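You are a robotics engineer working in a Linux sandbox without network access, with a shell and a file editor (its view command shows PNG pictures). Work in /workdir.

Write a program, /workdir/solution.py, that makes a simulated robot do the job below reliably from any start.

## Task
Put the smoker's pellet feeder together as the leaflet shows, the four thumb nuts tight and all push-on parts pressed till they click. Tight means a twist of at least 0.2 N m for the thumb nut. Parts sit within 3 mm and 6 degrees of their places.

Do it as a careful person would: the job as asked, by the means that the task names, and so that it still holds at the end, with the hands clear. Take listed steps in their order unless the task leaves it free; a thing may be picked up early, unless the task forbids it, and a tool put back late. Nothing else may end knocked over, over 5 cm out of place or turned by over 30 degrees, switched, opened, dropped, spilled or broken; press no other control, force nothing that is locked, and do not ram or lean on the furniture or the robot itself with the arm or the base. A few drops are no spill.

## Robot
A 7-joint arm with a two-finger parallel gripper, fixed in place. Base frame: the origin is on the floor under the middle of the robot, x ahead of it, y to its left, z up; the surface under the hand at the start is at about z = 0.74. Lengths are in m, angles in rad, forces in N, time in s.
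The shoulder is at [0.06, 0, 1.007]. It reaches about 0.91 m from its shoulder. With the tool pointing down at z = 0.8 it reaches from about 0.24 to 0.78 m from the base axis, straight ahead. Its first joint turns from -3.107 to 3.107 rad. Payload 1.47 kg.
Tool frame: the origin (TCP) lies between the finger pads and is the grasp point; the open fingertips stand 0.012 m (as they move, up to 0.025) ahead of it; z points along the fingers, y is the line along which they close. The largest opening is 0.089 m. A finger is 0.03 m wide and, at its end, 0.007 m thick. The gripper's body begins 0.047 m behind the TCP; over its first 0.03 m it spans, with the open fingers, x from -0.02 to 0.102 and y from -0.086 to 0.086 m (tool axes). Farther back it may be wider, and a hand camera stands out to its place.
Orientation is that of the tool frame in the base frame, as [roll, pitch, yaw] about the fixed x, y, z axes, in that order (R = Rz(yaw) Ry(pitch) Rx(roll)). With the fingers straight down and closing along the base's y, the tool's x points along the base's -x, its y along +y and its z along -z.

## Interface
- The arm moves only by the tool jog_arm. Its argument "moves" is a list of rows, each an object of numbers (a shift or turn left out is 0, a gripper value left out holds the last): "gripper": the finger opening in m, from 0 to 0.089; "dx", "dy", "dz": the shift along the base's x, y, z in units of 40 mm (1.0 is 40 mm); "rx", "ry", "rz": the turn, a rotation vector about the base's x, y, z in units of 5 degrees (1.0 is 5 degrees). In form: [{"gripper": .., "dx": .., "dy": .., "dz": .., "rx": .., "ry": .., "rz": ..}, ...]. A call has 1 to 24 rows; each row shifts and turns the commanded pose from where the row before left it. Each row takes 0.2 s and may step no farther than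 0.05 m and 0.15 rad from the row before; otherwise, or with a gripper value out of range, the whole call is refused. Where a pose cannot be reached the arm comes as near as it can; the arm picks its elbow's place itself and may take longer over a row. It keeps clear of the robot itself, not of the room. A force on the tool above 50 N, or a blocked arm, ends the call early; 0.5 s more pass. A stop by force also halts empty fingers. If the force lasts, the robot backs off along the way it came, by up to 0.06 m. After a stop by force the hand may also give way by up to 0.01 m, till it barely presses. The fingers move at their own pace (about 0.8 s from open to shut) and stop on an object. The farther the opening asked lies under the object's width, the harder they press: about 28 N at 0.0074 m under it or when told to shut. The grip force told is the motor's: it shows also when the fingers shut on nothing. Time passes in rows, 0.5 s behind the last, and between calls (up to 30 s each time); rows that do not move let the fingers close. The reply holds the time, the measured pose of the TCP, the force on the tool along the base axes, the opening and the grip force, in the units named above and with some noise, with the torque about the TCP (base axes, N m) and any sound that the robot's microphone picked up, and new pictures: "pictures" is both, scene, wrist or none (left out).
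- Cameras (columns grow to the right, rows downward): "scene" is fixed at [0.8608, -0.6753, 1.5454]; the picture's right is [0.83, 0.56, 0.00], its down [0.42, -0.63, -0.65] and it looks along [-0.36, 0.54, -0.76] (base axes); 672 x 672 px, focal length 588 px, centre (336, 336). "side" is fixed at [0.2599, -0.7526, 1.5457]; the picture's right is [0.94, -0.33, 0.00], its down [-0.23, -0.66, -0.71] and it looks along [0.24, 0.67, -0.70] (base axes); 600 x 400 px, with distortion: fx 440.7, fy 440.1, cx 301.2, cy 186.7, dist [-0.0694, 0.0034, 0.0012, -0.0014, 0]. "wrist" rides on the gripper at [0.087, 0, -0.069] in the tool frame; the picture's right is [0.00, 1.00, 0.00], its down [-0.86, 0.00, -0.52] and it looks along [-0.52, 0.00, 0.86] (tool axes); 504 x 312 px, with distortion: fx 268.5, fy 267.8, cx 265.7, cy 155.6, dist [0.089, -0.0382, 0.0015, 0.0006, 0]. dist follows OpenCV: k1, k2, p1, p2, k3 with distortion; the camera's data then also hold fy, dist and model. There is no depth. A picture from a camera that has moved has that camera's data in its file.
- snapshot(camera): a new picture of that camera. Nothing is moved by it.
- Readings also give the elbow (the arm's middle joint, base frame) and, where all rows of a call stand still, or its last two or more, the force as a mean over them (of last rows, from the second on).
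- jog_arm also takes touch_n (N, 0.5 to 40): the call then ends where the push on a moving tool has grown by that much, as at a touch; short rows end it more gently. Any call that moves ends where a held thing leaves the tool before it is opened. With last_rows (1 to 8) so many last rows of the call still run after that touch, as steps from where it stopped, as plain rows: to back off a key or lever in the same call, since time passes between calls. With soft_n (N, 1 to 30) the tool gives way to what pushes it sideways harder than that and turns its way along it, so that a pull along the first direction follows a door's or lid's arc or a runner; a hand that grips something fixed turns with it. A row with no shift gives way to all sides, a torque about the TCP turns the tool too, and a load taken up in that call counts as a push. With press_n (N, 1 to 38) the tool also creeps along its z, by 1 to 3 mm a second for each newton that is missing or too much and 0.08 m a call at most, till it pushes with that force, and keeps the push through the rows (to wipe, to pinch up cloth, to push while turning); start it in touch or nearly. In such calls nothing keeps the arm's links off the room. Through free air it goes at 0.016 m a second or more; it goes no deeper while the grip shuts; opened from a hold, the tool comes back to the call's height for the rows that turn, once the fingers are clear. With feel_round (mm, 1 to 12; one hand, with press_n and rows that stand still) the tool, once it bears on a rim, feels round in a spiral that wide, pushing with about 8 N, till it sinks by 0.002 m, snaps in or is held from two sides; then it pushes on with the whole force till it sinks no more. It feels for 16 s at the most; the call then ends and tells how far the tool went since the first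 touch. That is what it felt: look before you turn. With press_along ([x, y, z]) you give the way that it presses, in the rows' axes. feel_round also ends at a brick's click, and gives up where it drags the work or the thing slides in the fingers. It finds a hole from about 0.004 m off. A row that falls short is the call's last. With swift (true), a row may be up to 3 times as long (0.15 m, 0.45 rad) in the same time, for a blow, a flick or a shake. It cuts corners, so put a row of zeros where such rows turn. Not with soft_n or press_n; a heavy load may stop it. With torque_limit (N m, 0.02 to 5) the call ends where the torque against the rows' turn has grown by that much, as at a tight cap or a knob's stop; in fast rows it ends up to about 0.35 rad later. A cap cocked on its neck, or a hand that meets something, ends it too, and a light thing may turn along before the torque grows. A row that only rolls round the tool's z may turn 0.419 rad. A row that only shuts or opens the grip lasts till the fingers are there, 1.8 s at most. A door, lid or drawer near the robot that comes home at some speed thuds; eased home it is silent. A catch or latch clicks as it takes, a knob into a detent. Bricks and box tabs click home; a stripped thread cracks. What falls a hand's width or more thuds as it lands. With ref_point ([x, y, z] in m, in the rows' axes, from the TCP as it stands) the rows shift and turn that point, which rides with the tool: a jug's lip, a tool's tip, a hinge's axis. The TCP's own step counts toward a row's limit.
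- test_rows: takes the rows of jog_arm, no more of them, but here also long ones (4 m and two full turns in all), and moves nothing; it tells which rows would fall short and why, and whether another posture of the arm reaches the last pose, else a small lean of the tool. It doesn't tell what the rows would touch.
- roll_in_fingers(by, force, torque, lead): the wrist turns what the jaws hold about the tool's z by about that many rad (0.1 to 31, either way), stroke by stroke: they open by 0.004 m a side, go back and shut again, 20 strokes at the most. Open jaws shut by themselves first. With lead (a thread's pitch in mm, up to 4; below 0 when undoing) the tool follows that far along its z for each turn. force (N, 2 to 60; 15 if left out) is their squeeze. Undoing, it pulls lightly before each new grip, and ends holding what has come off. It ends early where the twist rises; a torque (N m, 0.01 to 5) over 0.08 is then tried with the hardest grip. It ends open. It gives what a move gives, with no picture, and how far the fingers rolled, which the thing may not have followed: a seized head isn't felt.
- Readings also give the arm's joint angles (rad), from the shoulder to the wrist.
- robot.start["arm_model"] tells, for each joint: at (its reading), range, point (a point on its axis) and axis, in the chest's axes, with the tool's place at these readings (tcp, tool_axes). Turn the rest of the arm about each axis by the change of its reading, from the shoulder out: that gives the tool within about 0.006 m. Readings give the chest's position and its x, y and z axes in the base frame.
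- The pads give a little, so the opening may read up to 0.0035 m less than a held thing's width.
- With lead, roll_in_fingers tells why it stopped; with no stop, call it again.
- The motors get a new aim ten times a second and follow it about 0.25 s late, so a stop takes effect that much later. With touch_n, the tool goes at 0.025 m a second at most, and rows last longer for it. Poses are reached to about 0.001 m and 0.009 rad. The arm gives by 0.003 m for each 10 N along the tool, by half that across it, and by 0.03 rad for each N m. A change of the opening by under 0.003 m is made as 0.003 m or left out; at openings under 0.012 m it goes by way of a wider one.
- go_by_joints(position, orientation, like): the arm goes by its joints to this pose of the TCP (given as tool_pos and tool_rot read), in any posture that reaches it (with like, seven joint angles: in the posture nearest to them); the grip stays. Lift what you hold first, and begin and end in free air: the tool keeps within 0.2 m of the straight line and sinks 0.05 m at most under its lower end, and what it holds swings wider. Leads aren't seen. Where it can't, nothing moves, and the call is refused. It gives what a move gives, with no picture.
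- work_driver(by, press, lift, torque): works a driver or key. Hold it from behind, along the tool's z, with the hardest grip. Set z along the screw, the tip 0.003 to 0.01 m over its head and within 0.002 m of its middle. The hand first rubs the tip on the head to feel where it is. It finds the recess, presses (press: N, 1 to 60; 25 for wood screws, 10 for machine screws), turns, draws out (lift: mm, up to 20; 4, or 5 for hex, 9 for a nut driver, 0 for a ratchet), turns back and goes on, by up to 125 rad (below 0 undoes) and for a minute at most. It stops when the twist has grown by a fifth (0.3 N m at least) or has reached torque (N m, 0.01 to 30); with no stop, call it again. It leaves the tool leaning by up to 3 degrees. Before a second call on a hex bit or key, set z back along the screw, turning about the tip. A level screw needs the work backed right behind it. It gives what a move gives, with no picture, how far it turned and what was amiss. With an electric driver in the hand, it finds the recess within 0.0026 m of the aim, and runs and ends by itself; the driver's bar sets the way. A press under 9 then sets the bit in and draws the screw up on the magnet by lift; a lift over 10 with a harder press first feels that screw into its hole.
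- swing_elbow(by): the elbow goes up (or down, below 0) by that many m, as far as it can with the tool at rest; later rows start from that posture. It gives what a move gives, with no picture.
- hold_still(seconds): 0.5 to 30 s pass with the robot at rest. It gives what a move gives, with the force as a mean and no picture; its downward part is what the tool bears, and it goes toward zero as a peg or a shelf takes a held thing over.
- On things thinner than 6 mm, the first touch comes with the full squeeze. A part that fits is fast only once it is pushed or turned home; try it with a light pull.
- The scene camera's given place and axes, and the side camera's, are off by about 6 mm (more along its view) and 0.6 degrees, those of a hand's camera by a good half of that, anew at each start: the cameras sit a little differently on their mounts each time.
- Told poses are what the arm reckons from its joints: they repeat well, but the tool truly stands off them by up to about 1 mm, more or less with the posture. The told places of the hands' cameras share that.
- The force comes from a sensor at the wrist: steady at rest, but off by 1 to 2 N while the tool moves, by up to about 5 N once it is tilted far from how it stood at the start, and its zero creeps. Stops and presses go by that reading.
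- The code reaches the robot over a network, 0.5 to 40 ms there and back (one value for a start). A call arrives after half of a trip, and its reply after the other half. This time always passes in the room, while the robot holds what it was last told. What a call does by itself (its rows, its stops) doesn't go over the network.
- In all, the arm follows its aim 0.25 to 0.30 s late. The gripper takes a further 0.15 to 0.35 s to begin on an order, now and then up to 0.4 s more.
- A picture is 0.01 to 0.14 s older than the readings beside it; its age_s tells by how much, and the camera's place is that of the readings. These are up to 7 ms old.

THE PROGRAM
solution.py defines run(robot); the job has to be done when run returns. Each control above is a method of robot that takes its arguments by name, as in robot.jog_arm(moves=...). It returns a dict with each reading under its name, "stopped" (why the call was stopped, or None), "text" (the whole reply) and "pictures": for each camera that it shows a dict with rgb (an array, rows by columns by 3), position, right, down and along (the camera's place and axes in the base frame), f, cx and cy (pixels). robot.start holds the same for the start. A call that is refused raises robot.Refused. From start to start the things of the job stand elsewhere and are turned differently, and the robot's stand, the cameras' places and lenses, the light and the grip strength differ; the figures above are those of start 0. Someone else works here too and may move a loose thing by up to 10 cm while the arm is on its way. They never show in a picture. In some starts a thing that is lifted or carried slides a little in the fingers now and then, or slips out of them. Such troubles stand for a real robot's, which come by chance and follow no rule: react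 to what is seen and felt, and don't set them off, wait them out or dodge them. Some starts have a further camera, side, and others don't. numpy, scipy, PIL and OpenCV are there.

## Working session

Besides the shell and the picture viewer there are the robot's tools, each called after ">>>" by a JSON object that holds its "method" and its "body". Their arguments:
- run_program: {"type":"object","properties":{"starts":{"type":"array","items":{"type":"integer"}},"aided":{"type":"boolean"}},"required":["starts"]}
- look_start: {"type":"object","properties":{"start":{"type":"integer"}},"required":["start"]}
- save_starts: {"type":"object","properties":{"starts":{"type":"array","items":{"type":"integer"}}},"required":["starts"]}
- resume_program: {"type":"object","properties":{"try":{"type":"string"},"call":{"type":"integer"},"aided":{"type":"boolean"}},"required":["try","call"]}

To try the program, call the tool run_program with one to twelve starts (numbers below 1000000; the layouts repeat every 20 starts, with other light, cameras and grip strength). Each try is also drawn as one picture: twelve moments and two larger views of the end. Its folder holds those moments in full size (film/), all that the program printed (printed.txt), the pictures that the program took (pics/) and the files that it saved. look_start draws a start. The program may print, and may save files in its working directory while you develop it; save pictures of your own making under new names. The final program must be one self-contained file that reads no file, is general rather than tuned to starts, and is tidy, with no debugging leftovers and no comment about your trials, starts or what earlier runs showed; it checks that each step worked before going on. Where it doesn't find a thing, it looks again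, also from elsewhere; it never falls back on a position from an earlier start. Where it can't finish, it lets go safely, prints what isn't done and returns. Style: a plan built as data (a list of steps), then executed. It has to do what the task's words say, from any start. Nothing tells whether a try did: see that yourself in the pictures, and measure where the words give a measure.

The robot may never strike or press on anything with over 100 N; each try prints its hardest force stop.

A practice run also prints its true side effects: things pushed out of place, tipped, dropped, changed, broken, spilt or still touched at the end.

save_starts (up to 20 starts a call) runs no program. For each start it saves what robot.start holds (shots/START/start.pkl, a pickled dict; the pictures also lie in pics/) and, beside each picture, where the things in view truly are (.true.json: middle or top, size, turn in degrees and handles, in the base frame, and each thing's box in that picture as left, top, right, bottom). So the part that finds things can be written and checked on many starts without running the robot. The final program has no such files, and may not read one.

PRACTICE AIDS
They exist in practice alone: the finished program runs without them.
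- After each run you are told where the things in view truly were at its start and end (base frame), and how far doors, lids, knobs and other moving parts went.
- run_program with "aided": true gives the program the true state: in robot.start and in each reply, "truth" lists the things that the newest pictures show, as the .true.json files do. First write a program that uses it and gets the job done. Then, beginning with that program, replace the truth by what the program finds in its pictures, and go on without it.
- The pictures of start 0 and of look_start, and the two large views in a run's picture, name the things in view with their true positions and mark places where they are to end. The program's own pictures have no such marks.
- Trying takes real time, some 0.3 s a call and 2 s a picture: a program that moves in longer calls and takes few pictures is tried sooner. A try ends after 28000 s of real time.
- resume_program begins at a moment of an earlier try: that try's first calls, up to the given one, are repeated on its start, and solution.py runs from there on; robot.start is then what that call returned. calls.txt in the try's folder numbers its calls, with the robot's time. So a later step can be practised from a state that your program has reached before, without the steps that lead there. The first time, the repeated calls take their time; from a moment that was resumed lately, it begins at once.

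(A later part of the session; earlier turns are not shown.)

```bash
cd /workdir && cat src/a_geometry.py src/b_parts.py
```

```text
"""Assembles the smoker's pellet feeder in the order of its leaflet.

Everything is found in pictures of the wrist camera, by matching models of the parts to edges
and colours. Lengths are in mm and angles in degrees; a pose is a 4x4 matrix.
"""
import contextlib
import itertools
from dataclasses import dataclass, field
from functools import cached_property

import cv2
import numpy as np
from numpy.lib.stride_tricks import sliding_window_view
from scipy.spatial import ConvexHull, KDTree
from scipy.spatial.transform import Rotation

norm, inv = np.linalg.norm, np.linalg.inv
UP = np.array([0.0, 0.0, 1.0])


# ---------------------------------------------------------------- poses

def pose(at=(0, 0, 0), turn=(0, 0, 0)):
    """The pose with this origin and this rotation vector."""
    T = np.eye(4)
    T[:3, :3] = Rotation.from_rotvec(turn, degrees=True).as_matrix()
    T[:3, 3] = at
    return T


def spin(angle):
    return pose(turn=(0, 0, angle))


def screwed(by, pitch):
    return pose((0, 0, by), (0, 0, 360 * by / pitch))


def apply(T, points):
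    return np.asarray(points) @ T[:3, :3].T + T[:3, 3]


def shifted(T, by):
    T = T.copy()
    T[:3, 3] += by
    return T


def turned(T, turn, about):
    return pose(about, turn) @ shifted(T, -np.asarray(about))


def turn_between(A, B):
    return Rotation.from_matrix(B[:3, :3] @ A[:3, :3].T).as_rotvec(degrees=True)


def angle_between(a, b):
    return np.degrees(np.arctan2(norm(np.cross(a, b)), a @ b))


def lean_of(T):
    return angle_between(T[:3, 2], UP)


def heading(v):
    return np.degrees(np.arctan2(v[1], v[0]))


def unit(v):
    return v / (norm(v, axis=-1, keepdims=True) + 1e-12)


# ---------------------------------------------------------------- shapes
# A solid is a stack of rings of points: an array of rings by points by 3.

def lathe(profile, at=(0, 0)):
    sides = int(np.clip(2 * round(max(r for r, _ in profile) * 0.6), 12, 32))
    a = (np.arange(sides) + 0.5) * 2 * np.pi / sides
    return np.array([np.c_[at[0] + r * np.cos(a), at[1] + r * np.sin(a), np.full(sides, z)]
                     for r, z in profile])


def rod(radius, z, at=(0, 0)):
    return lathe([(0, z[0]), (radius, z[0]), (radius, z[1]), (0, z[1])], at)


def tube(inner, outer, z, at=(0, 0)):
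    return lathe([(inner, z[0]), (outer, z[0]), (outer, z[1]), (inner, z[1]), (inner, z[0])], at)


def box(x, y, z):
    rim = np.array([(x[0], y[0]), (x[1], y[0]), (x[1], y[1]), (x[0], y[1])], float)
    middle = np.tile(rim.mean(0), (4, 1))
    return np.array([np.c_[ring, np.full(4, h)]
                     for ring, h in ((middle, z[0]), (rim, z[0]), (rim, z[1]), (middle, z[1]))])


def bar(section, x):
    """A section in y and z, drawn out along x."""
    return np.array([np.c_[np.full(len(section), end), np.array(section, float)] for end in x])


def flight(inner, outer, z, pitch):
    """A right-handed helical blade that begins on the x axis."""
    section = [(inner, 0, -1.2), (outer, 0, -1.2), (outer, 0, 1.2), (inner, 0, 1.2)]
    return np.array([apply(screwed(h - z[0], pitch), section) + z[0] * UP
                     for h in np.linspace(*z, 91)])


def spokes(solid, count, first=0):
    return [apply(spin(first + 360 * k / count), solid) for k in range(count)]


class Shape:
    """A mesh of coloured solids, with its edges and with points strewn over its skin."""

    def __init__(self, grain=3.0, **solids):
        points, quads, paints = [], [], []
        for paint, group in solids.items():
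            for solid in group:
                rings, sides = solid.shape[:2]
                i = np.arange(rings * sides).reshape(rings, sides) + sum(map(len, points))
                j = np.roll(i, -1, axis=1)
                points.append(solid.reshape(-1, 3))
                quads.append(np.stack([i[:-1], j[:-1], j[1:], i[1:]], -1).reshape(-1, 4))
                paints += [list(PAINTS).index(paint)] * len(quads[-1])
        self.points, self.quads = np.vstack(points), np.vstack(quads)
        corners = self.points[self.quads]
        normals = np.cross(corners[:, 2] - corners[:, 0], corners[:, 3] - corners[:, 1])
        self.normals = unit(normals)
        triangles = np.vstack([corners[:, [0, 1, 2]], corners[:, [0, 2, 3]]])
        areas = norm(np.cross(*(triangles[:, 1:] - triangles[:, :1]).swapaxes(0, 1)), axis=1) / 2
        self.triangles = triangles[areas > 1e-3]
        self.find_edges()

        chance = np.random.default_rng(0)
        pick = chance.choice(len(areas), int(areas.sum() / grain ** 2), p=areas / areas.sum())
        self.skin = np.einsum("ij,ijk->ik", chance.dirichlet((1, 1, 1), len(pick)), triangles[pick])
        self.skin_paints = np.tile(paints, 2)[pick]
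        self.skin_normals = self.normals[pick % len(self.quads)]
        along = np.vstack([np.linspace(a, b, 2 + int(norm(b - a) / grain))
                           for a, b in self.points[self.edges[self.sharp]]])
        cloud = np.vstack([along, self.skin])
        self.cloud = cloud[np.unique(np.round(cloud / grain), axis=0, return_index=True)[1]]
        self.middle = self.skin.mean(0)
        self.radius = norm(self.points - self.middle, axis=1).max()

    def find_edges(self):
        faces = {}
        for face, quad in enumerate(self.quads):
            for a, b in zip(quad, np.roll(quad, -1)):
                if norm(self.points[a] - self.points[b]) > 1e-3:
                    faces.setdefault((min(a, b), max(a, b)), []).append(face)
        self.edges = np.array(list(faces))
        self.sides = left, right = np.array([(f[0], f[-1]) for f in faces.values()]).T
        self.sharp = (left == right) | ((self.normals[left] * self.normals[right]).sum(1) < 0.8)

    def rests(self, period):
        """The poses in which it is likely to come to rest on a level, one of each sort."""
        planes = ConvexHull(self.points - self.middle).equations
        feet = planes[:, :3] * -planes[:, 3:]
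        planes = planes[(feet @ planes[:, :3].T + planes[:, 3] < 0.05).all(1)]
        rests, downs = [], []
        for *down, depth in planes[np.argsort(-planes[:, 3])]:
            if depth > planes[:, 3].max() - 16 and all(other @ down < 0.92 for other in downs):
                T = pose(turn=Rotation.align_vectors([-UP], [down])[0].as_rotvec(degrees=True))
                rests.append(shifted(T, -apply(T, self.points)[:, 2].min() * UP))
                downs += [apply(spin(turn), down) for turn in range(0, 360, period or 15)]
        return rests
# ---------------------------------------------------------------- the parts

# Mean and spread of a paint's brightness, redness and yellowness, as logarithms of their
# ratios to those of the table.
PAINTS = {
    "wood": ((0.0, 0.0, 0.0), (0.3, 0.04, 0.06)),
    "dark": ((-0.55, -0.12, -0.23), (0.3, 0.04, 0.06)),
    "iron": ((-0.75, -0.03, -0.1), (0.25, 0.04, 0.06)),
    "steel": ((0.0, -0.12, -0.2), (0.4, 0.05, 0.07)),
    "white": ((0.25, -0.1, -0.17), (0.3, 0.04, 0.06)),
    "red": ((-0.55, 0.45, -0.15), (0.35, 0.15, 0.08)),
    "orange": ((-0.25, 0.33, 0.2), (0.35, 0.1, 0.14)),
    "brass": ((-0.2, 0.08, 0.47), (0.4, 0.08, 0.2)),
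    "green": ((-0.5, -0.3, 0.05), (0.35, 0.12, 0.06)),
    "blue": ((-0.55, -0.2, -0.3), (0.35, 0.08, 0.08)),
}
BOTH = (-1, 1)
X, Y, Z = np.eye(3)


@dataclass
class Grip:
    """Where the pads take a part."""
    at: tuple               # a point between the pads
    width: float
    depth: float            # how far the fingertips reach past that point
    across: np.ndarray = None   # direction of the width; None where the part is round
    cost: float = 0.0


@dataclass(eq=False)
class Kind:
    name: str
    shape: Shape
    period: float = 360     # it looks alike after this turn about its z; 0 if it is round
    grips: tuple = ()
    stand: np.ndarray = field(default_factory=pose)     # its pose over the table as laid out
    twins: tuple = ()       # motions after which it looks nearly the same
    flip: np.ndarray = None     # the motion that turns it over, if it then looks the same

    @cached_property
    def rests(self):
        return self.shape.rests(0 if self is AUGER else self.period)


HOUSING = Kind("housing", Shape(
    grain=5,
    dark=[box((-169.7, 169.7), (-71.7, 71.7), (0, 9.2)),
          tube(30.5, 34, (9.2, 16.2), (-128, 0)),
          box((43, 61), (-5.6, 5.6), (9.2, 67)),
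          *[box((43, 61), (5.6 * s, 20 * s), (9.2, 78)) for s in BOTH],
          *[box((-90, -80), (6 * s, 9 * s), (60, 76.5)) for s in BOTH]],
    steel=[tube(5.2, 11, (9.2, 43), (-152, 54)),
           bar([(-20.5, 66), (-19.5, 59), (-13, 50), (-4, 47), (4, 47), (13, 50), (19.5, 59),
                (20.5, 66), (0, 55)], (-95, 43)),
           *[box((-78, 43), (19 * s, 47 * s), (67.5, 68)) for s in BOTH],
           *[rod(2.9, (68, 83.5), (-58, 36 * s)) for s in BOTH],
           *[rod(2.9, (9.2, 25.3), (128, 58 * s)) for s in BOTH],
           *[rod(1.9, (78, 85), (52, 13.5 * s)) for s in BOTH]],
    white=[box((-60, 40), (-68, -51.7), (9.2, 9.4))]))
LEAFLET = Kind("leaflet", Shape(grain=10, white=[
    bar([(0, 4), (150, 264)], (-210, 210)), bar([(0, 3), (205, 3)], (-210, 210))]))
BOARD = Kind("board", Shape(grain=6, wood=[
    box((-60, 60), (-95, 95), (0, 12)), tube(5.5, 11, (12, 30), (0, 60))]))
CRADLE = Kind("cradle", Shape(grain=5, wood=[
    box((-90, 90), (-24, 24), (0, 8)),
    *[box((x - 4, x + 4), (6 * s, 16 * s), (8, 31)) for x in (-78, 65) for s in BOTH]]))

POT = Kind("fire pot", Shape(
    steel=[lathe([(0, 0), (30, 0), (30, 42), (27.8, 42), (27.8, 3), (0, 3)])]),
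    0, [Grip((0, 0, 31), 60, 9)])
IGNITER = Kind("igniter", Shape(
    grain=2, white=[rod(8, (30, 53.5))], steel=[rod(5, (0, 30))]),
    0, [Grip((0, 0, 45), 16, 9), Grip((0, 0, 27), 53.5, 5, Z, 30),
        Grip((0, 0, 12), 10, 5, cost=30)], pose((0, 0, 12)))
GRATE = Kind("burn grate", Shape(
    iron=[tube(20.6, 26, (0, 8)), rod(6, (0, 57)), *spokes(box((6, 20.6), (-2, 2), (0, 8)), 8)]),
    45, [Grip((0, 0, 50), 12, 9), Grip((0, 0, 35), 12, 9, cost=10)])
AUGER = Kind("auger", Shape(steel=[
    rod(5, (-83.5, 83.5)), rod(9, (43.1, 46.3)), apply(spin(5), flight(5, 16.1, (-65, 43), 21.6))]),
    360, [Grip((0, 0, -2.5), 32, 3), *[Grip((0, 0, 66 * s), 10, 5, cost=50) for s in BOTH]],
    pose((0, 0, 29), (0, 90, 0)),
    [screwed(by, 21.6) @ flip for by in np.arange(-30.6, 31, 1.8)
     for flip in (pose(), spin(5) @ pose((0, 0, -22), (180, 0, 0)) @ spin(-5))])
CAP = Kind("bearing cap", Shape(
    grain=2, white=[box((-9, 9), (-20, 20), (0, 18))],
    dark=[lathe([(2.4, z), (0, z)], (0, 13.5 * s)) for s in BOTH for z in (-0.1, 18.1)]),
    180, [Grip((0, 0, 9), 40, 6, Y), Grip((0, 0, 9), 18, 6, X, 5), Grip((0, 0, 9), 18, 6, Z, 30)],
    flip=pose((0, 0, 18), 180 * X))
COVER = Kind("trough cover", Shape(grain=4, red=[
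    bar([(-47, 0), (-47, 2), (-22.3, 2), (-22.3, 26.5), (22.3, 26.5), (22.3, 2), (47, 2), (47, 0),
         (20.3, 0), (20.3, 24.5), (-20.3, 24.5), (-20.3, 0)], (-58, 58)),
    tube(16.3, 20, (26.5, 37.5), (32, 0)),
    *[lathe([(3.8, 2.1), (0, 2.1)], (-40, 36 * s)) for s in BOTH]]),
    360, [Grip((0, 0, 17), 45, 9, Y),
          *[Grip((32, 0, 35), 40, 7.5, apply(spin(a), X), 15 + abs(a) / 3) for a in (0, -15, 15)]])
NUT = Kind("thumb nut", Shape(
    grain=2, brass=[lathe([(0, 0), (7, 0), (7, 27), (13, 27), (13, 37.3), (0, 37.3)])]),
    0, [Grip((0, 0, 33), 26, 5), Grip((0, 0, 18.6), 37.3, 5, Z, 30)], pose((0, 0, 12)))
MOTOR = Kind("gear motor", Shape(
    grain=4, blue=[box((-24, 24), (-21, 21), (3.5, 78))],
    steel=[box((-25, 25), (-70, 70), (0, 3.5)),
           lathe([(21, 78), (21, 104), (28, 104), (28, 108), (25, 108), (25, 110), (0, 110)]),
           rod(2.9, (110, 125.5)), apply(pose((0, 0, 63), (0, -90, 0)), rod(5, (24, 46.3)))],
    dark=[lathe([(3.6, 3.6), (0, 3.6)], (0, 58 * s)) for s in BOTH]),
    360, [Grip((0, 0, 106), 56, 10), Grip((0, 0, 62), 43, 10, Y, 30)])
CLIP = Kind("coupling clip", Shape(grain=2, orange=[
    bar([(-11, 0), (-11, 13), (-7.2, 20), (7.2, 20), (11, 13), (11, 0), (5.7, 0), (5.7, 13.3),
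         (-5.7, 13.3), (-5.7, 0)], (-16, 16))]),
    180, [Grip((0, 0, 9), 22, 6, Y), Grip((0, 0, 10), 32, 6, X, 20)])
FAN = Kind("cooling fan", Shape(grain=2, white=[
    rod(7, (0, 19.5)), *spokes(bar([(-3.8, 2.1), (3.8, 7.1)], (6, 22.6)), 6)]),
    60, [Grip((0, 0, 15), 14, 5),
         *[Grip((0, 0, 4.6), 45, 4, apply(spin(a), X), 30) for a in (0, 60, 120)]])
COWL = Kind("fan cowl", Shape(green=[
    tube(25.2, 28, (0, 32)), *spokes(box((0, 25.2), (-1.5, 1.5), (29, 32)), 6)]),
    60, [Grip((0, 0, 18), 56, 11)])
THROAT = Kind("feed throat", Shape(steel=[
    lathe([(12.8, 0), (15, 0), (15, 8), (19.2, 8), (29, 36), (29, 52), (27.1, 52), (27.1, 36),
           (23, 36), (12.8, 8), (12.8, 0)])]),
    0, [Grip((0, 0, 44), 58, 9)])
GUARD = Kind("finger guard", Shape(grain=2, brass=[
    tube(21.9, 25.6, (0, 4.7)), rod(6.5, (0, 33)),
    *spokes(box((6, 22), (-1.5, 1.5), (0.7, 4)), 6)]),
    60, [Grip((0, 0, 26), 13, 6), Grip((0, 0, 2.4), 51, 4, cost=30)])


@dataclass(eq=False)
class Thing:
    kind: Kind
    pose: np.ndarray
    score: float = 0.0
    place: np.ndarray = None    # once it is fitted: where it belongs, in the housing's frame

    @property
    def shape(self):
        return self.kind.shape

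    @property
    def middle(self):
        return apply(self.pose, self.shape.middle)

    @property
    def foot(self):
        return apply(self.pose, self.shape.points)[:, 2].min()

    @property
    def top(self):
        return apply(self.pose, self.shape.points)[:, 2].max()

    @property
    def lean(self):
        """How far its axis leans from the way that it does when laid out."""
        return abs(lean_of(self.pose) - lean_of(self.kind.stand))

    @property
    def plumb(self):
        return self.lean < 4

    def at(self, T):
        return Thing(self.kind, T)


# ---------------------------------------------------------------- the hand

def fingertip(opening):
    """How far the fingertips stand ahead of the TCP; they swing on links."""
    return np.sqrt(55 ** 2 - (opening / 2 - 9) ** 2) - 30


def hand_boxes(opening):
    """Boxes round the hand in the tool frame: their low corners and their high corners."""
    half, tip = opening / 2, fingertip(opening)
    finger = [((-15, 15), (half, half + 8), (tip - 18, tip)),
              ((-15, 15), (half, half + 16), (tip - 42, tip - 18)),
              ((-17, 17), (half - 2, half + 34), (-47, tip - 42))]
    boxes = finger + [(x, (-y[1], -y[0]), z) for x, y, z in finger] + [
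        ((-20, 28), (-half - 45, half + 45), (-77, -47)),
        ((-38, 38), (-60, 60), (-140, -77)),
        ((28, 105), (-17, 17), (-120, -48)),
        ((-62, -30), (-25, 25), (-155, -95)),
        ((-46, 46), (-46, 46), (-250, -140))]
    return np.array(boxes, float).transpose(2, 0, 1)
```

```bash
cd /workdir && cat src/c_vision.py src/d_search.py
```

```text
# ---------------------------------------------------------------- vision

DIRECTIONS = 8          # edge directions that are told apart
UNSEEN = 0.3            # what a point scores where the picture doesn't show it
# How far a pose may be off along and about x, y and z:
SLIDE = np.array([20, 20, 0, 0, 0, 20.0])       # of a thing that stands on a known level
FREE = np.array([20, 20, 4, 5, 5, 20.0])        # of one that has fallen


class Camera:
    """The wrist camera: its lens, its pose in the tool frame, and how it sees the table."""

    def __init__(self, picture, tool):
        self.focal = np.array([picture["f"], picture.get("fy", picture["f"])])
        self.centre = np.array([picture["cx"], picture["cy"]])
        self.dist = np.array(picture.get("dist", [0] * 5), float)
        axes = np.array([picture["right"], picture["down"], picture["along"]]).T
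        told = pose(np.array(picture["position"]) * 1000,
                    Rotation.from_matrix(axes).as_rotvec(degrees=True))
        self.mount = inv(tool) @ told
        self.table_tone = np.zeros(3)


class View:
    """One picture, with the pose and the opening of the hand that took it."""

    def __init__(self, camera, rgb, tool, opening):
        self.camera, self.tool, self.opening = camera, tool, opening
        self.rgb = rgb.astype(np.float32)
        self.size = np.array(rgb.shape[1::-1])
        soft = np.log(cv2.GaussianBlur(self.rgb, (0, 0), 0.7) + 15)
        self.tone = np.dstack([soft.mean(2), soft[..., 0] - soft[..., 1],
                               soft[..., 1] - soft[..., 2]])
        gx, gy = (cv2.Sobel(soft, cv2.CV_32F, *d) / 8 for d in ((1, 0), (0, 1)))
        self.grain = np.dstack([(gx * gx - gy * gy).sum(2), (2 * gx * gy).sum(2)])
        self.maps = None
        self.changed = np.zeros(rgb.shape[:2], np.float32)     # 1 where it is known to differ
        self.carried = []       # what the hand holds; it hides things as the fingers do

    @property
    def pose(self):
        return self.tool @ self.camera.mount

    def project(self, points):
        q = apply(inv(self.pose), points)
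        x, y = (q[..., i] / np.maximum(q[..., 2], 1.0) for i in (0, 1))
        r2 = np.minimum(x * x + y * y, 2.0)
        k1, k2, p1, p2, k3 = self.camera.dist
        g = 1 + r2 * (k1 + r2 * (k2 + r2 * k3))
        bent = np.stack([x * g + 2 * p1 * x * y + p2 * (r2 + 2 * x * x),
                         y * g + 2 * p2 * x * y + p1 * (r2 + 2 * y * y)], -1)
        return bent * self.camera.focal + self.camera.centre

    def on_level(self, pixels, z):
        """The points at height z that these pixels show."""
        flat = (np.asarray(pixels, float) - self.camera.centre) / self.camera.focal
        rays = cv2.undistortPoints(flat.reshape(-1, 1, 2), np.eye(3), self.camera.dist)
        rays = np.c_[rays[:, 0], np.ones(len(rays))] @ self.pose[:3, :3].T
        eye = self.pose[:3, 3]
        points = eye + rays * ((z - eye[2]) / np.minimum(rays[:, 2:], -0.05))
        return points.reshape(flat.shape[:-1] + (3,))

    def frames(self, points, border=4):
        pixels = self.project(points)
        return ((pixels > border) & (pixels < self.size - 1 - border)).all(-1)

    def size_of(self, length, at):
        return length * self.camera.focal[0] / norm(at - self.pose[:3, 3])

    def merit(self, point):
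        """1 for a point in the middle of the picture, less toward its border."""
        return 1 - 0.6 * (np.abs(2 * self.project(point) / self.size - 1) ** 2).max()

    def behind_fingers(self, points):
        low, high = (corner[:6] for corner in hand_boxes(self.opening))
        eye = self.camera.mount[:3, 3]
        rays = (apply(inv(self.tool), points) - eye)[:, None] + 1e-9
        a, b = (low - 1.5 - eye) / rays, (high + 1.5 - eye) / rays
        enters, leaves = np.minimum(a, b).max(2), np.maximum(a, b).min(2)
        return ((enters < leaves) & (enters < 1) & (leaves > 0)).any(1)

    def shows(self, points, things):
        """Which points are in the picture, hidden neither by the fingers nor by these things."""
        shown = self.frames(points) & ~self.behind_fingers(points)
        eye = self.pose[:3, 3]
        for thing in (*things, *self.carried):
            rays = points - eye
            past = norm(np.cross(unit(rays), thing.middle - eye), axis=1)
            near = np.flatnonzero(shown & (past < thing.shape.radius))
            if len(near):
                corners = apply(thing.pose, thing.shape.triangles) - eye
                shown[near] = ~pierces(rays[near], corners)
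        return shown

    def outline(self, thing, others=(), step=2.0):
        """Points on the thing's visible edges, their pixels and the edges' normals there."""
        shape = thing.shape
        eye = apply(inv(thing.pose), self.pose[:3, 3])
        facing = (shape.normals * (shape.points[shape.quads[:, 0]] - eye)).sum(1) < 0
        drawn = shape.sharp | (facing[shape.sides[0]] != facing[shape.sides[1]])
        a, b = apply(thing.pose, shape.points[shape.edges[drawn].T])
        lengths = np.minimum(norm(self.project(b) - self.project(a), axis=1), 600) / step
        ends = np.cumsum(lengths)
        marks = np.arange(0.5, ends[-1])
        k = np.searchsorted(ends, marks)
        along = b[k] - a[k]
        points = a[k] + along * ((ends[k] - marks) / lengths[k])[:, None]
        shown = self.shows(points, [thing, *others])
        points, along = points[shown], along[shown]
        pixels = self.project(points)
        tangents = unit(self.project(points + 1e-3 * along) - pixels)
        return points, pixels, tangents[:, ::-1] * (-1, 1)

    def edge_offsets(self, pixels, normals, reach):
        """How far along each normal the picture has an edge, and how clear that edge is."""
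        s = np.arange(-reach - 1, reach + 1.01, 0.5)
        profile = 0
        for aside in (-1, 0, 1):
            origin = pixels + aside * normals[:, ::-1] * (1, -1)
            grid = (origin[:, None] + normals[:, None] * s[:, None]).astype(np.float32)
            profile += cv2.remap(self.rgb, grid, None, cv2.INTER_CUBIC,
                                 borderMode=cv2.BORDER_REPLICATE) / 3
        slope = norm(profile[:, 2:] - profile[:, :-2], axis=2)
        before, here, after, s = slope[:, :-2], slope[:, 1:-1], slope[:, 2:], s[2:-2]
        merit = ((here >= after) & (here > before)) * np.minimum(here, 25)
        best = np.arange(len(pixels)), (merit * np.exp(-0.5 * (s / reach / 0.6) ** 2)).argmax(1)
        a, b, c = before[best], here[best], after[best]
        offsets = s[best[1]] + 0.25 * np.clip((a - c) / (a - 2 * b + c - 1e-9), -1, 1)
        return offsets, np.clip((merit[best] - 4) / 16, 0, 1)

    def evidence(self):
        """Maps from 0 to 1: one of edges for each direction, then one for each paint."""
        if self.maps is None:
            maps = []
            for angle in np.arange(DIRECTIONS) * 2 * np.pi / DIRECTIONS:
                power = np.maximum(self.grain @ np.float32([np.cos(angle), np.sin(angle)]), 0)
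                maps.append(power / (power + 0.06 ** 2))
            tone = self.tone - self.camera.table_tone
            likes = [np.exp(-0.5 * (((tone - mean) / spread) ** 2).sum(2) / 2)
                     for mean, spread in PAINTS.values()]
            maps += [like / (like + likes[0] + 0.1) for like in likes]
            self.maps = np.float32(maps)
            glare = (self.rgb[..., :2] > 240).all(2) & (self.rgb[..., 2] > 215)
            for paint in ("brass", "steel"):
                self.maps[DIRECTIONS + list(PAINTS).index(paint), glare] = 0.7
            self.maps[:, self.finger_mask()] = UNSEEN
        return self.maps

    def compare(self, earlier, z):
        """Notes where the picture differs from an earlier one that was taken from here."""
        pixels, near = np.dstack(np.meshgrid(*map(np.arange, self.size))), np.ones((3, 3))
        tone = cv2.remap(earlier.tone, np.float32(earlier.project(self.on_level(pixels, z))), None,
                         cv2.INTER_LINEAR, borderMode=cv2.BORDER_REPLICATE)
        tone += np.median(self.tone - tone, axis=(0, 1))
        apart = np.maximum(self.tone - cv2.dilate(tone, near), cv2.erode(tone, near) - self.tone)
        apart = norm(apart.clip(0) / (0.25, 0.08, 0.1), axis=2)
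        self.changed = np.clip(2 * cv2.GaussianBlur(apart, (0, 0), 2) - 0.5, 0, 1)

    def change_at(self, thing):
        """The share of the thing's place in the picture that has changed."""
        pixels = self.project(apply(thing.pose, thing.shape.skin[:200]))
        return self.changed[tuple(np.int32(pixels.clip(0, self.size - 1)).T[::-1])].mean()

    def finger_mask(self):
        mask = np.zeros(self.size[::-1], np.uint8)
        for ends in hand_boxes(self.opening).transpose(1, 2, 0)[:6]:
            corners = self.project(apply(self.tool, list(itertools.product(*ends))))
            cv2.fillConvexPoly(mask, cv2.convexHull(np.int32(corners)), 1)
        return mask > 0

    def template(self, thing, others=()):
        """What the picture should show of a thing: rows of map, row and column, for its
        edges and for its paint."""
        _, pixels, normals = self.outline(thing, others)
        directions = np.round(np.arctan2(normals[:, 1], normals[:, 0]) / np.pi * DIRECTIONS)
        shape, eye = thing.shape, apply(inv(thing.pose), self.pose[:3, 3])
        # Faces that look up count most, since the sides are tinted by the table and in shade.
        weights = np.abs((shape.skin_normals * unit(shape.skin - eye)).sum(1)) * (
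            0.4 + 0.6 * np.abs(shape.skin_normals @ thing.pose[2, :3]))
        picks = np.flatnonzero(weights > np.arange(len(weights)) * 0.618 % 1)[:400]
        picks = picks[self.shows(apply(thing.pose, shape.skin[picks]), [thing, *others])]
        spots = self.project(apply(thing.pose, shape.skin[picks]))
        return [np.c_[maps, np.round(at[:, ::-1])].astype(int) for maps, at in (
            (directions % DIRECTIONS, pixels), (shape.skin_paints[picks] + DIRECTIONS, spots))]


def pierces(rays, corners):
    """Which rays from the origin pass through one of these triangles short of their ends."""
    walls = np.cross(corners, np.roll(corners, -1, axis=1))
    volume = (walls[:, 0] * corners[:, 2]).sum(1)
    walls = np.float32(walls * np.sign(volume)[:, None, None])
    a, b, c = (np.float32(rays) @ walls[:, i].T for i in range(3))
    short = np.float32(1 - 0.6 / norm(rays, axis=1, keepdims=True))
    return ((a > 0) & (b > 0) & (c > 0) & ((a + b + c) * short > np.abs(volume))).any(1)


def fit(things, views, spread, others=(), reaches=(4, 3, 2, 1.5), axes=np.eye(3), calibrate=False):
    """The motion that lays the edges of these things, as one body, on those in the views.

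    spread tells how far the body may be off along and about the axes. With calibrate, the
    camera's mount is corrected as well.
    """
    spread = np.r_[spread, np.array([5, 5, 5, 0.5, 0.5, 0.5]) * calibrate]
    pivot, motion, total = things[0].middle, np.eye(4), np.zeros(12)
    for reach in reaches:
        body = [thing.at(motion @ thing.pose) for thing in things]
        rows = []
        for view, thing in itertools.product(views, body):
            blockers = [other for other in (*body, *others) if other is not thing]
            points, pixels, normals = view.outline(thing, blockers)
            if len(points):
                pull = np.transpose([((view.project(points + 0.01 * e) - pixels) * normals).sum(1)
                                     for e in np.eye(3)]) / 0.01
                lever = np.radians(np.cross(points - pivot, pull))
                swing = np.radians(np.cross(points - view.pose[:3, 3], pull))
                rows.append(np.column_stack([
                    pull @ axes, lever @ axes, -pull @ view.pose[:3, :3],
                    -swing @ view.pose[:3, :3], *view.edge_offsets(pixels, normals, reach)]))
        if not rows:
            break
        rows = np.vstack(rows)
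        J, offsets, clear, step = rows[:, :12] * spread, rows[:, 12], rows[:, 13], np.zeros(12)
        for scale in (1, 0.5, 0.25, 0.25, 0.25):
            weights = clear / (1 + ((offsets - J @ step) / (reach * scale)) ** 2)
            step = np.linalg.solve(J.T @ (J * weights[:, None]) + np.eye(12),
                                   J.T @ (weights * offsets) - total)
        total += step
        step *= spread
        motion = shifted(turned(motion, axes @ step[3:6], pivot), axes @ step[:3])
        pivot = pivot + axes @ step[:3]
        if calibrate:
            views[0].camera.mount = views[0].camera.mount @ pose(step[6:9], step[9:])
    return motion


def likeness(thing, views, others=()):
    """How well the views show the thing's edges, and its paint, where it is taken to be."""
    edges, paint = [np.full(20, UNSEEN)], [np.full(10, UNSEEN)]
    for view in views:
        for values, rows in zip((edges, paint), view.template(thing, others)):
            values.append(view.evidence()[tuple(rows.T)])
    return np.array([np.concatenate(edges).mean(), np.concatenate(paint).mean()])


def slide(thing, view, reach, others=()):
    """The thing shifted over the table to where its template suits the view best."""
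    maps = np.pad(view.evidence(), [(0, 0), (reach, reach), (reach, reach)],
                  constant_values=UNSEEN)
    windows = sliding_window_view(maps, (2 * reach + 1,) * 2, axis=(1, 2))
    match = 1
    for rows in view.template(thing, others):
        rows = rows[::len(rows) // 200 + 1]
        match = match * (windows[tuple(rows.T)].sum(0) + 10 * UNSEEN) / (len(rows) + 10)
    by = np.array(np.unravel_index(match.argmax(), match.shape))[::-1] - reach
    middle = thing.middle
    by = view.on_level(view.project(middle) + by, middle[2]) - middle
    return Thing(thing.kind, shifted(thing.pose, by), float(np.sqrt(match.max())))


# ---------------------------------------------------------------- searching

CELL = 8        # of the grid in which footprints are compared
GREYS = {list(PAINTS).index(paint) for paint in ("dark", "iron", "steel", "white", "blue")}


def in_work_zone(place):
    return place[0] > 220 and abs(place[1]) < 620 and norm(place[:2]) < 1000


def footprint(thing):
    return set(map(tuple, np.round(apply(thing.pose, thing.shape.cloud)[:, :2] / CELL)))


def overlap(a, b):
    """Whether two things would take up the same place on the table."""
    cells = footprint(a), footprint(b)
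    return len(cells[0] & cells[1]) > 0.3 * min(map(len, cells))


def cloud_of(things):
    return np.vstack([np.zeros((0, 3))] + [apply(t.pose, t.shape.cloud) for t in things])


def seeds(sample, views, known, most):
    """Places where the views show a patch of the sample's paint and size that no known thing
    accounts for, each with the view that shows it best."""
    paints = set(sample.shape.skin_paints)
    akin = paints | GREYS if paints & GREYS else paints
    girth = np.sqrt(len(footprint(sample)) * CELL ** 2 / np.pi)
    found = []
    for view in views:
        unclaimed = np.ones(view.size[::-1], np.float32)
        for thing in known:
            if akin & set(thing.shape.skin_paints):
                outline = cv2.convexHull(np.int32(view.project(cloud_of([thing]))))
                cv2.fillConvexPoly(unclaimed, outline, 0)
                cv2.polylines(unclaimed, [outline], True, 0, 15 if thing.kind is LEAFLET else 3)
        clue = view.evidence()[np.array(list(paints)) + DIRECTIONS].max(0) ** 2
        clue = clue * np.maximum(unclaimed, view.changed) * ~view.finger_mask()
        size = view.size_of(girth, view.on_level(view.size / 2, sample.middle[2]))
        inner, outer = (cv2.GaussianBlur(clue, (0, 0), k * size, borderType=cv2.BORDER_CONSTANT)
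                        for k in (0.35, 1))
        clue = inner - 1.3 * outer
        for row, column in np.argwhere((clue == cv2.dilate(clue, np.ones((9, 9)))) & (clue > 0.02)):
            place = view.on_level((column, row), sample.middle[2])
            if in_work_zone(place):
                found.append((-clue[row, column] * view.merit(place), place, view))
    kept = []
    for _, place, view in sorted(found, key=lambda seed: seed[0]):
        if all(norm(place - other) > 0.7 * sample.shape.radius for other, _ in kept):
            kept.append((place, view))
    return kept[:most]


def rough_matches(thing, view, known, reach):
    """The thing, turned any way and shifted by up to reach, as it suits the view best; and if
    its ends differ, also the other way round."""
    def turn_and_slide(start, turns, pixels):
        return best_of(slide(start.at(turned(start.pose, turn * UP, start.middle)), view,
                             int(pixels + 3), known) for turn in turns)

    period = thing.kind.period if abs(thing.pose[2, 2]) > 0.998 else 360
    step, pixels = np.clip(900 / thing.shape.radius, 10, 15), view.size_of(reach, thing.middle)
    rough = [turn_and_slide(thing, np.arange(0, max(period, 1), step), pixels)]
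    if period == 360:
        rough.append(turn_and_slide(rough[0], [180], pixels / 2))
    for finer in (2, 4):
        rough = [turn_and_slide(thing, (0, -step / finer, step / finer), pixels / finer ** 2)
                 for thing in rough]
    return rough


def match_near(thing, view, views, known, reach):
    return best_of(polish(t, views, known) for t in rough_matches(thing, view, known, reach))


def polish(thing, views, others, spread=SLIDE, reaches=(4, 3, 2, 1.5)):
    """The thing fitted to the views that show it, with its score."""
    skin = apply(thing.pose, thing.shape.skin[:100])
    views = [view for view in views if view.frames(skin).mean() > 0.1]
    thing = thing.at(fit([thing], views, spread, others, reaches) @ thing.pose)
    edges, paint = likeness(thing, views, others)
    thing.score = edges ** 0.65 * paint ** 0.35
    return thing


def best_of(things):
    return max(things, key=lambda thing: thing.score, default=None)


def hunt(sample, views, known, most):
    """Where things that stand like the sample seem to be, the likeliest first."""
    found = []
    for place, view in seeds(sample, views, known, most):
        thing = sample.at(shifted(sample.pose, place - sample.middle))
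        for _ in range(3):      # a template holds only near the place that it was drawn for
            place = thing.middle
            thing = match_near(thing, view, views, known, 0.6 * sample.shape.radius)
            if norm(thing.middle - place) < 30:
                break
        if in_work_zone(thing.pose[:3, 3]):
            found.append(thing)
    kept, others = [], [thing for thing in known if thing.kind not in (BOARD, CRADLE)]
    for thing in sorted(found, key=lambda t: -t.score):
        if not any(overlap(thing, other) for other in kept + others):
            kept.append(thing)
    return kept


def grounded(thing, view, point, cloud, table):
    """The thing where the view has it in line with a point: on the table, or on the cloud."""
    pixel, height = view.project(point), thing.middle[2] - thing.foot
    for level in table + np.arange(140, -1, -4):
        place = view.on_level(pixel, level + height)
        ground = cloud[norm(cloud[:, :2] - place[:2], axis=1) < 4, 2].max(initial=table)
        if ground >= level:
            break
    place = view.on_level(pixel, min(ground, level + 4) + height)
    return thing.at(shifted(thing.pose, place - thing.middle))


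def hunt_fallen(kind, views, known, table):
    """Where a part seems to be that may lie on any side, on the table or on other things."""
    cloud, rests = cloud_of(known), [Thing(kind, shifted(T, table * UP)) for T in kind.rests]
    found = []
    for place, view in seeds(rests[0], views, known, 5):
        starts = [grounded(rest, view, place, cloud, table) for rest in rests]
        starts += [grounded(start, view, place, cloud[:0], table)
                   for start in starts if start.foot > table + 5]
        found.append(best_of(match_near(start, view, views, known, 0.6 * kind.shape.radius)
                             for start in starts))
    return [thing for thing in found
            if not any(other.kind in (LEAFLET, kind) and overlap(thing, other) for other in known)]


def best_alike(thing, motions, views, others):
    """The thing after that one of these motions which suits the views best."""
    return max((thing.at(thing.pose @ motion) for motion in motions),
               key=lambda moved: likeness(moved, views, others)[0])


def told_from_twins(thing, views, others):
    """The thing, or one of its twin poses if that clearly suits the views better."""
    if thing.kind.twins:
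        twin = polish(best_alike(thing, thing.kind.twins, views, others), views, others)
        if twin.score > thing.score + 0.015:
            return twin
    return thing


def identify(guess, views, known, table):
    """Of all the poses in which a part may lie or lean about there, the one that close views
    from several sides bear out best."""
    kind, cloud, skin = guess.kind, cloud_of(known), apply(guess.pose, guess.shape.skin[:100])
    view = max(views, key=lambda v: v.shows(skin, known).mean() + 0.1 * v.merit(guess.middle))
    leaning = [pose(turn=(lean, 0, 0)) for lean in (30, 60, 120, 150) if kind is not AUGER]
    lying, rough = [guess], [guess]
    for count, rest in enumerate(kind.rests + leaning):
        start = grounded(Thing(kind, rest), view, guess.middle, cloud, table)
        matches = rough_matches(start, view, known, 0.6 * kind.shape.radius)
        rough += matches
        lying += matches * (count < len(kind.rests))
    found = [polish(thing, views, known) for thing in lying]
    for thing in rough:
        ray = unit(apply(inv(thing.pose), view.pose[:3, 3]) - thing.shape.middle)
        thing = best_alike(thing, [pose(by * ray) for by in range(-20, 37, 4)], views, known)
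        found.append(polish(thing, views, known, FREE, (6, 4, 3, 2, 1.5)))
        found[-1].score -= 0.03

    def merit(thing):       # a pose that accounts for more edges is the better borne out
        edges = sum(len(view.outline(thing, known)[0]) for view in views)
        return (thing.score + 0.02 * thing.plumb) * edges ** 0.1 * (thing.foot > table - 4)

    return told_from_twins(max(found, key=merit), views, known)


def nearest_alike(thing, near):
    """Of the poses in which the thing looks the same, the one turned least from this one."""
    period, flip, T = thing.kind.period or 0.25, thing.kind.flip, thing.pose
    if flip is not None and T[:3, 2] @ near[:3, 2] < 0:
        T = T @ flip
    twist = heading((inv(T) @ near)[:3, 0])
    return T @ spin(period * round(twist / period))
```

```bash
cd /workdir && cat src/e_planning.py src/f_arm.py
```

```text
# ---------------------------------------------------------------- planning moves

SHOULDER = np.array([60.0, 0.0, 1007.0])
REACH = 636             # greatest stretch that is planned with
DOWN = pose(turn=(0, 180, 0))
TILTS = (0, -10, 10, -17, 17, -25, 25, -35, 35, -45, 45, -55, 55)
# How much wider than a part the fingers open, and how far off their middle the pads take it:
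FINGERINGS = ((14, 0), (8, 0), (8, -9), (8, 9))
ROOM_TO_LEAVE = 9


def hand_pose(at, yaw, tilt=0):
    """Fingers down, turned by yaw, and tilted about the line along which they close."""
    return pose(at) @ spin(yaw) @ pose(turn=(0, -tilt, 0)) @ DOWN


def backed(tool, by):
    return tool @ pose((0, 0, -by))


def stretch(tool):
    """The distance that upper arm and forearm have to span for this pose."""
    wrist = backed(tool, 247)[:3, 3] - SHOULDER
    along = wrist @ tool[:3, 2]
    return np.hypot(along, norm(wrist - along * tool[:3, 2]) - 76)


def within_reach(tool):
    while stretch(tool) > REACH:
        tool = shifted(tool, 3 * unit((SHOULDER - tool[:3, 3]) * (1, 1, 0)))
    return tool


def yaw_and_lean(tool):
    """The yaw as the wrist reaches it without passing its stop, and the lean left over."""
    M = tool @ DOWN
    middle = heading(tool[:3, 3] - SHOULDER) + 180
    yaw = heading((M[0, 0] + M[1, 1], M[1, 0] - M[0, 1]))
    return middle + (yaw - middle + 180) % 360 - 180, turn_between(np.eye(4), spin(-yaw) @ M)


def wrist_roll(tool):
    return yaw_and_lean(tool)[0] - heading(tool[:3, 3] - SHOULDER) - 180


def looking_at(point, yaw, tilt, distance, mount):
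    """The pose of the hand from which its camera looks at a point."""
    tool = hand_pose((0, 0, 0), yaw, tilt)
    return within_reach(shifted(tool, point - apply(tool @ mount, (0, 0, distance))))


def lowest(tool, boxes):
    low, high = boxes
    return tool[2, 3] + np.minimum(low * tool[2, :3], high * tool[2, :3]).sum(1).min()


def clearance(tool, boxes, cloud, enough=25):
    """The least distance between boxes in the tool frame and a cloud of points."""
    low, high = boxes
    points = apply(inv(tool), cloud)
    points = points[((points > low.min(0) - enough) & (points < high.max(0) + enough)).all(1), None]
    gaps = np.maximum(np.maximum(low - points, points - high), 0)
    return np.sqrt((gaps ** 2).sum(2).min(initial=enough ** 2))


def route(start, start_yaw, goal, boxes, cloud, ceiling):
    """Poses that lead across from above the start to above the goal, with the boxes higher
    than the ceiling and clear of the cloud."""
    (_, lean), (goal_yaw, goal_lean) = yaw_and_lean(start), yaw_and_lean(goal)
    ends = np.r_[start[:3, 3], start_yaw, lean], np.r_[goal[:3, 3], goal_yaw, goal_lean]
    count = 2 + int(max(norm(ends[1][:3] - ends[0][:3]) / 38, abs(goal_yaw - start_yaw) / 7.5))
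    line = [pose(p[:3]) @ spin(p[3]) @ pose(turn=p[4:]) @ DOWN for p in np.linspace(*ends, count)]
    for height in ceiling + np.arange(0, 200, 15):
        path = [within_reach(shifted(T, UP * max(0, height - lowest(T, boxes)))) for T in line]
        if all(clearance(T, boxes, cloud) > 12 for T in path):
            break
    return path


@dataclass
class Grasp:
    """A way to take a part, and the pose in which it is then set down."""
    width: float
    opening: float
    hold: np.ndarray        # the part's pose in the tool frame
    goal: np.ndarray
    cost: float = 0.0
    to_seat: bool = True    # else it only turns the part, on the table


def ways_to_take(thing):
    """Poses of the hand on a thing as it rests, each with its grip, opening and cost."""
    axis, foot = thing.pose[:3, 2], thing.foot
    for (room, aside), tilt, grip in itertools.product(FINGERINGS, TILTS, thing.kind.grips):
        if grip.across is not None:
            across = thing.pose[:3, :3] @ grip.across
            yaws = heading(across) + np.array([90, -90]) if abs(across[2]) < 0.3 else ()
        elif abs(axis[2]) > 0.99:
            yaws = range(0, 360, 15)
        else:
            yaws = heading(axis) + np.array([0, 180])
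        at = apply(thing.pose, grip.at)
        # A tilted pad reaches down with one corner, so that corner is moved toward the part.
        sine, cosine = np.sin(np.radians(tilt)), np.cos(np.radians(tilt))
        past = (min(grip.depth, at[2] - foot - 2) - 15 * (1 - abs(sine)) * abs(sine)) / cosine
        offset = pose((aside - 15 * sine, 0, past - fingertip(grip.width)))
        cost = grip.cost + 4 * bool(tilt) + abs(tilt) / 3 + 2 * abs(aside) + 5 * (14 - room)
        for yaw in yaws if abs(offset[0, 3]) < 13 else ():
            yield hand_pose(at, yaw, tilt) @ offset, grip, grip.width + room, cost


def awkwardness(tool, opening, cloud, table, way_out):
    """How little a pose of the open hand is to be wished for; infinite if it won't do."""
    lean, roll = angle_between(tool[:3, 2], -UP), abs(wrist_roll(tool))
    boxes, far = hand_boxes(opening), max(stretch(tool), stretch(shifted(tool, 30 * UP)))
    near = norm(backed(tool, 247)[:3, 3] - SHOULDER)
    if (lean > 56 or roll > 170 - lean or far > REACH or near < 200
            or lowest(tool, boxes) < table + 1):
        return np.inf
    room = min(clearance(shifted(tool, way_out * k), boxes, cloud) for k in (2, 20, 45))
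    strain = lean / 10 + roll / 90 + max(0, far - 615, (300 - near) / 2) / 5
    return 40 / room + strain if room > 2.5 else np.inf


def plan_grasp(thing, others, table, ways_to_leave, to_seat):
    """The best way to take the thing and to leave it in one of these ways, or None."""
    cloud, own = cloud_of(others), cloud_of([thing])
    here = cloud[norm(cloud - thing.middle, axis=1) < 250]
    best, leaving = Grasp(0, 0, None, None, np.inf), {}
    for tool, grip, opening, cost in ways_to_take(thing):
        if cost + 3 > best.cost or clearance(tool, hand_boxes(opening), own) < 0.5:
            continue
        cost += awkwardness(tool, opening, here, table, -tool[:3, 2])
        hold = inv(tool) @ thing.pose
        for goal, drawback in ways_to_leave(hold, grip) if cost < best.cost else ():
            end = goal @ inv(hold)
            key = tuple(np.round(end, 2).flat)
            if key not in leaving and cost + drawback < best.cost:
                there = cloud[np.abs(cloud[:, 1] - goal[1, 3]) < 250]
                leaving[key] = awkwardness(end, grip.width + ROOM_TO_LEAVE, there, table, UP)
            total = cost + drawback + abs(wrist_roll(end) - wrist_roll(tool)) / 90
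            if total + leaving.get(key, np.inf) < best.cost:
                best = Grasp(grip.width, opening, hold, goal, total + leaving[key], to_seat)
    return best if best.width else None


def plan_fitting(thing, goals, others, table):
    """The best way to take the thing to one of the goals, or None."""
    return plan_grasp(thing, others, table, lambda *_: ((goal, 0) for goal in goals), True)


def toppling(thing):
    """How a thing comes to rest when it is tilted about y and let go: the tilts after which
    that is sure, each with the lean at rest and the angle by which it falls."""
    angles = np.arange(-180, 180)
    ups = np.c_[np.sin(np.radians(angles)), 0 * angles, np.cos(np.radians(angles))]
    heights = ((thing.middle - apply(thing.pose, thing.shape.points)) @ ups.T).max(0)
    for tilt in TILTS:
        height = np.roll(heights, -tilt)
        walls = angles[height > height[abs(angles) <= 6].max()]
        if (walls < 0).any() and (walls > 0).any():
            rests = angles[(angles > walls[walls < 0][-1]) & (angles < walls[walls > 0][0])
                           & (height <= np.minimum(np.roll(height, 1), np.roll(height, -1)))]
            if len(rests):
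                yield tilt, *max((thing.at(pose(turn=(0, -tilt - fall, 0)) @ thing.pose).lean,
                                  abs(fall)) for fall in rests)


def plan_turning(thing, others, table):
    """The best way to bring the thing to a free spot, as nearly upright as may be, or None."""
    spot = free_spot(thing, others, table)

    def ways_to_leave(hold, grip):
        lever = norm(grip.at - thing.shape.middle) * (not thing.plumb)
        for tilt, lean, askew in toppling(thing.at(hand_pose(spot, 0) @ hold)):
            tool = hand_pose(spot, 0, tilt)
            left = thing.at(tool @ hold)
            hand = min(lowest(tool, hand_boxes(grip.width + more)) for more in (0, ROOM_TO_LEAVE))
            drop = max(0, left.foot + 2 - hand)
            for yaw in range(0, 360, 30) if drop < 12 else ():
                goal = turned(shifted(left.pose, (table + drop - left.foot) * UP), yaw * UP, spot)
                as_before = max(0, 90 - norm(turn_between(goal, thing.pose))) / 4
                yield goal, 2 * lean + askew + 3 * drop + lever + as_before

    return plan_grasp(thing, others, table, ways_to_leave, False)


def plan_drawing(thing, others, table):
    """A pose in which the shut fingers bear on the thing's top, and the shift by which they can
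    draw it to where it has more room; None if there is no such."""
    cloud, own = cloud_of(others), cloud_of([thing])
    cloud = cloud[norm(cloud - thing.middle, axis=1) < 350]
    walls = KDTree(cloud[cloud[:, 2] > thing.foot + 3])
    touching, shifts = (walls.query(own)[0] < 2).mean(), []
    for bearing in range(0, 360, 10):
        for by in np.outer(range(10, 151, 10), apply(spin(bearing), X)):
            gaps = walls.query(own + by)[0]
            if (gaps < 2).mean() > touching + 0.03:
                break
            far = max(0, norm((thing.middle + by)[:2]) - 800)
            shifts.append((min(gaps.min(), 50) - 0.1 * norm(by) - 0.3 * far, by))
    top = own[own[:, 2] > own[:, 2].max() - 1]
    top = top[norm(top - thing.middle, axis=1).argmin()]
    tools = [hand_pose(top, yaw, tilt) @ pose((-15 * np.sign(tilt), 0, -fingertip(0)))
             for tilt in TILTS for yaw in range(0, 360, 15)]
    tools = [tool for tool in tools if awkwardness(tool, 0, cloud, table, UP) < np.inf]
    for _, by in sorted(shifts, key=lambda shift: -shift[0])[:30]:
        for tool in tools:
            if all(awkwardness(shifted(tool, k * by), 0, cloud, table, UP) < np.inf
                   for k in (1, 0.75, 0.5, 0.25)):
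                return tool, by


def free_spot(thing, others, table):
    """A place on the table, near the thing and easy to reach, with room all round."""
    cloud = cloud_of(others)[::5, :2]

    def drawback(spot):
        room = norm(cloud - spot[:2], axis=1).min() - thing.shape.radius
        return norm(spot - thing.middle) + 20 * max(0, 110 - room)

    spots = (apply(spin(angle), (far, 0, table)) for far in range(400, 661, 20)
             for angle in range(-48, 49, 3))
    return min((spot for spot in spots if spot[0] > 330), key=drawback)
# ---------------------------------------------------------------- the arm

HOME = np.array([540.0, 0.0, 1100.0])       # high over everything
AT_EASE = [0, 0.2, 0, 1.4, 0, 1.5, 0]       # joint angles, rad


class Trouble(Exception):
    """Something didn't go as planned; the step may be tried again."""


class Slip(Trouble):
    """The part has left the fingers."""


class Refusal(Trouble):
    """The robot won't make a move."""


class Blocked(Trouble):
    """The hand can't get at the part."""


def row(shift=(0, 0, 0), turn=(0, 0, 0)):
    values = np.r_[np.asarray(shift) / 40, np.asarray(turn) / 5].tolist()
    return dict(zip(("dx", "dy", "dz", "rx", "ry", "rz"), values))


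def fingers(opening):
    return {"gripper": min(opening, 89) / 1000}


class Arm:
    """The robot's moves, with its readings and the pose that it was last told to take."""

    def __init__(self, robot):
        self.robot, self.clicks, self.holding = robot, 0, False
        self.cramped = False    # whether a joint has come near its stop
        self.read(robot.start)
        self.aim = self.pose

    def read(self, reply):
        self.reply, self.stopped = reply, reply.get("stopped")
        turn = Rotation.from_euler("xyz", reply["tool_rot"]).as_rotvec(degrees=True)
        self.pose = pose(np.array(reply["tool_pos"]) * 1000, turn)
        self.opening, self.twist = reply["gripper_width"] * 1000, reply["wrist_torque"][2]
        self.clicks += any(sound in str(reply.get("heard")) for sound in ("snap", "click"))
        self.short = any("out of reach" in name for name in reply)
        self.cramped |= self.short or abs(reply["joint angles"][0]) > 2.4

    def call(self, control, **arguments):
        """Makes one move; tells whether it ran to its end."""
        try:
            self.read(control(**arguments))
        except self.robot.Refused as refusal:
            self.aim = self.pose
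            raise Refusal(f"a move was refused: {refusal}") from refusal
        if self.stopped or self.short:
            self.aim = self.pose
        if self.holding and (self.opening < 3 or "left the tool" in str(self.stopped)):
            self.holding = False
            raise Slip("it slipped out of the fingers")
        return not (self.stopped or self.short)

    @property
    def yaw(self):
        """The hand's yaw, counted on as the last joint stands."""
        yaw = yaw_and_lean(self.pose)[0]
        by_joint = heading(self.pose[:3, 3] - SHOULDER) + 180 - np.degrees(
            self.reply["joint angles"][6])
        return yaw + 360 * round((by_joint - yaw) / 360)

    def jog(self, rows, **options):
        return all(self.call(self.robot.jog_arm, moves=rows[first:first + 24], **options)
                   for first in range(0, len(rows), 24))

    def rows_to(self, target, step):
        shift, turn = target[:3, 3] - self.aim[:3, 3], turn_between(self.aim, target)
        count = int(max(norm(shift) / step, norm(turn) / 8.4)) + 1
        self.aim = target
        return [row(shift / count, turn / count)] * count

    def move(self, *path, step=45, settle=0, opening=None):
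        """Goes through free air along a path of poses; past the first, the fingers take up
        the opening. Tells whether it got to the end."""
        rows = self.rows_to(path[0], step)
        rest = [r for target in path[1:] for r in self.rows_to(target, step)] + [row()] * settle
        arrived = self.jog(rows + [{**r, **fingers(opening)} if opening else r for r in rest])
        if self.stopped:
            raise Trouble("the arm was stopped on its way")
        if norm(self.pose[:3, 3] - self.aim[:3, 3]) > (2 if settle else 12):
            self.jog([row()] * 2)
            if norm(self.pose[:3, 3] - self.aim[:3, 3]) > 2:
                self.aim = self.pose
        return arrived

    def unwind(self):
        """Rises, and goes by the joints to a posture in which none is near its stop."""
        self.move(within_reach(shifted(self.aim, (HOME[2] - self.aim[2, 3]) * UP)), settle=2)
        home = spin(180 - self.yaw) @ self.aim
        home = within_reach(shifted(home, HOME - home[:3, 3]))
        with contextlib.suppress(Refusal):
            self.call(self.robot.go_by_joints, position=(home[:3, 3] / 1000).tolist(), like=AT_EASE,
                      orientation=Rotation.from_matrix(home[:3, :3]).as_euler("xyz").tolist())
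        self.aim, self.cramped = self.pose, False

    def align(self, target, tip=(0, 0, 0), within=0.5):
        """Brings the hand to a pose, most exactly so at the point tip of the tool frame."""
        self.move(target, step=15, settle=2)
        for _ in range(3):
            at = apply(self.pose, tip)
            off, turn = apply(target, tip) - at, turn_between(self.pose, target)
            if norm(off[:2]) < within and abs(off[2]) < 1.2 and norm(turn) < 0.8:
                break
            self.move(shifted(turned(self.aim, 0.6 * turn * (norm(turn) >= 0.8), at), 0.6 * off),
                      step=15, settle=2)
        if norm(self.pose[:3, 3] - target[:3, 3]) > 3:
            raise Trouble("the arm doesn't get there")

    def feel(self, by, force, step=2.0):
        """Moves slowly until it pushes with this force; tells whether it came to that."""
        self.jog(self.rows_to(shifted(self.aim, by), step), touch_n=force)
        return bool(self.stopped)

    def push(self, force, travel):
        """Pushes down. The arm would give way outward, so it is steered a little inward."""
        inward = unit((SHOULDER - self.aim[:3, 3]) * (1, 1, 0))
        give = 0.7 * force
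        return self.feel(0.17 * give * inward - (give + travel) * UP, force, step=1.5)

    def feel_round(self):
        """Seeks the hole under the held part, and then eases off."""
        self.jog([row()] * 4, press_n=8, feel_round=3, press_along=[0, 0, -1])
        self.aim = self.pose
        self.feel(-8 * UP, 3)

    def open(self, opening):
        self.holding = False
        self.jog([fingers(opening)])

    def shut(self):
        self.jog([fingers(0)])
        self.holding = self.opening > 3

    def can_turn(self, by):
        return "every row is in reach" in self.robot.test_rows(moves=[row(turn=by * UP)])["text"]

    def picture(self):
        return self.robot.snapshot(camera="wrist")["pictures"]["wrist"]["rgb"]
```

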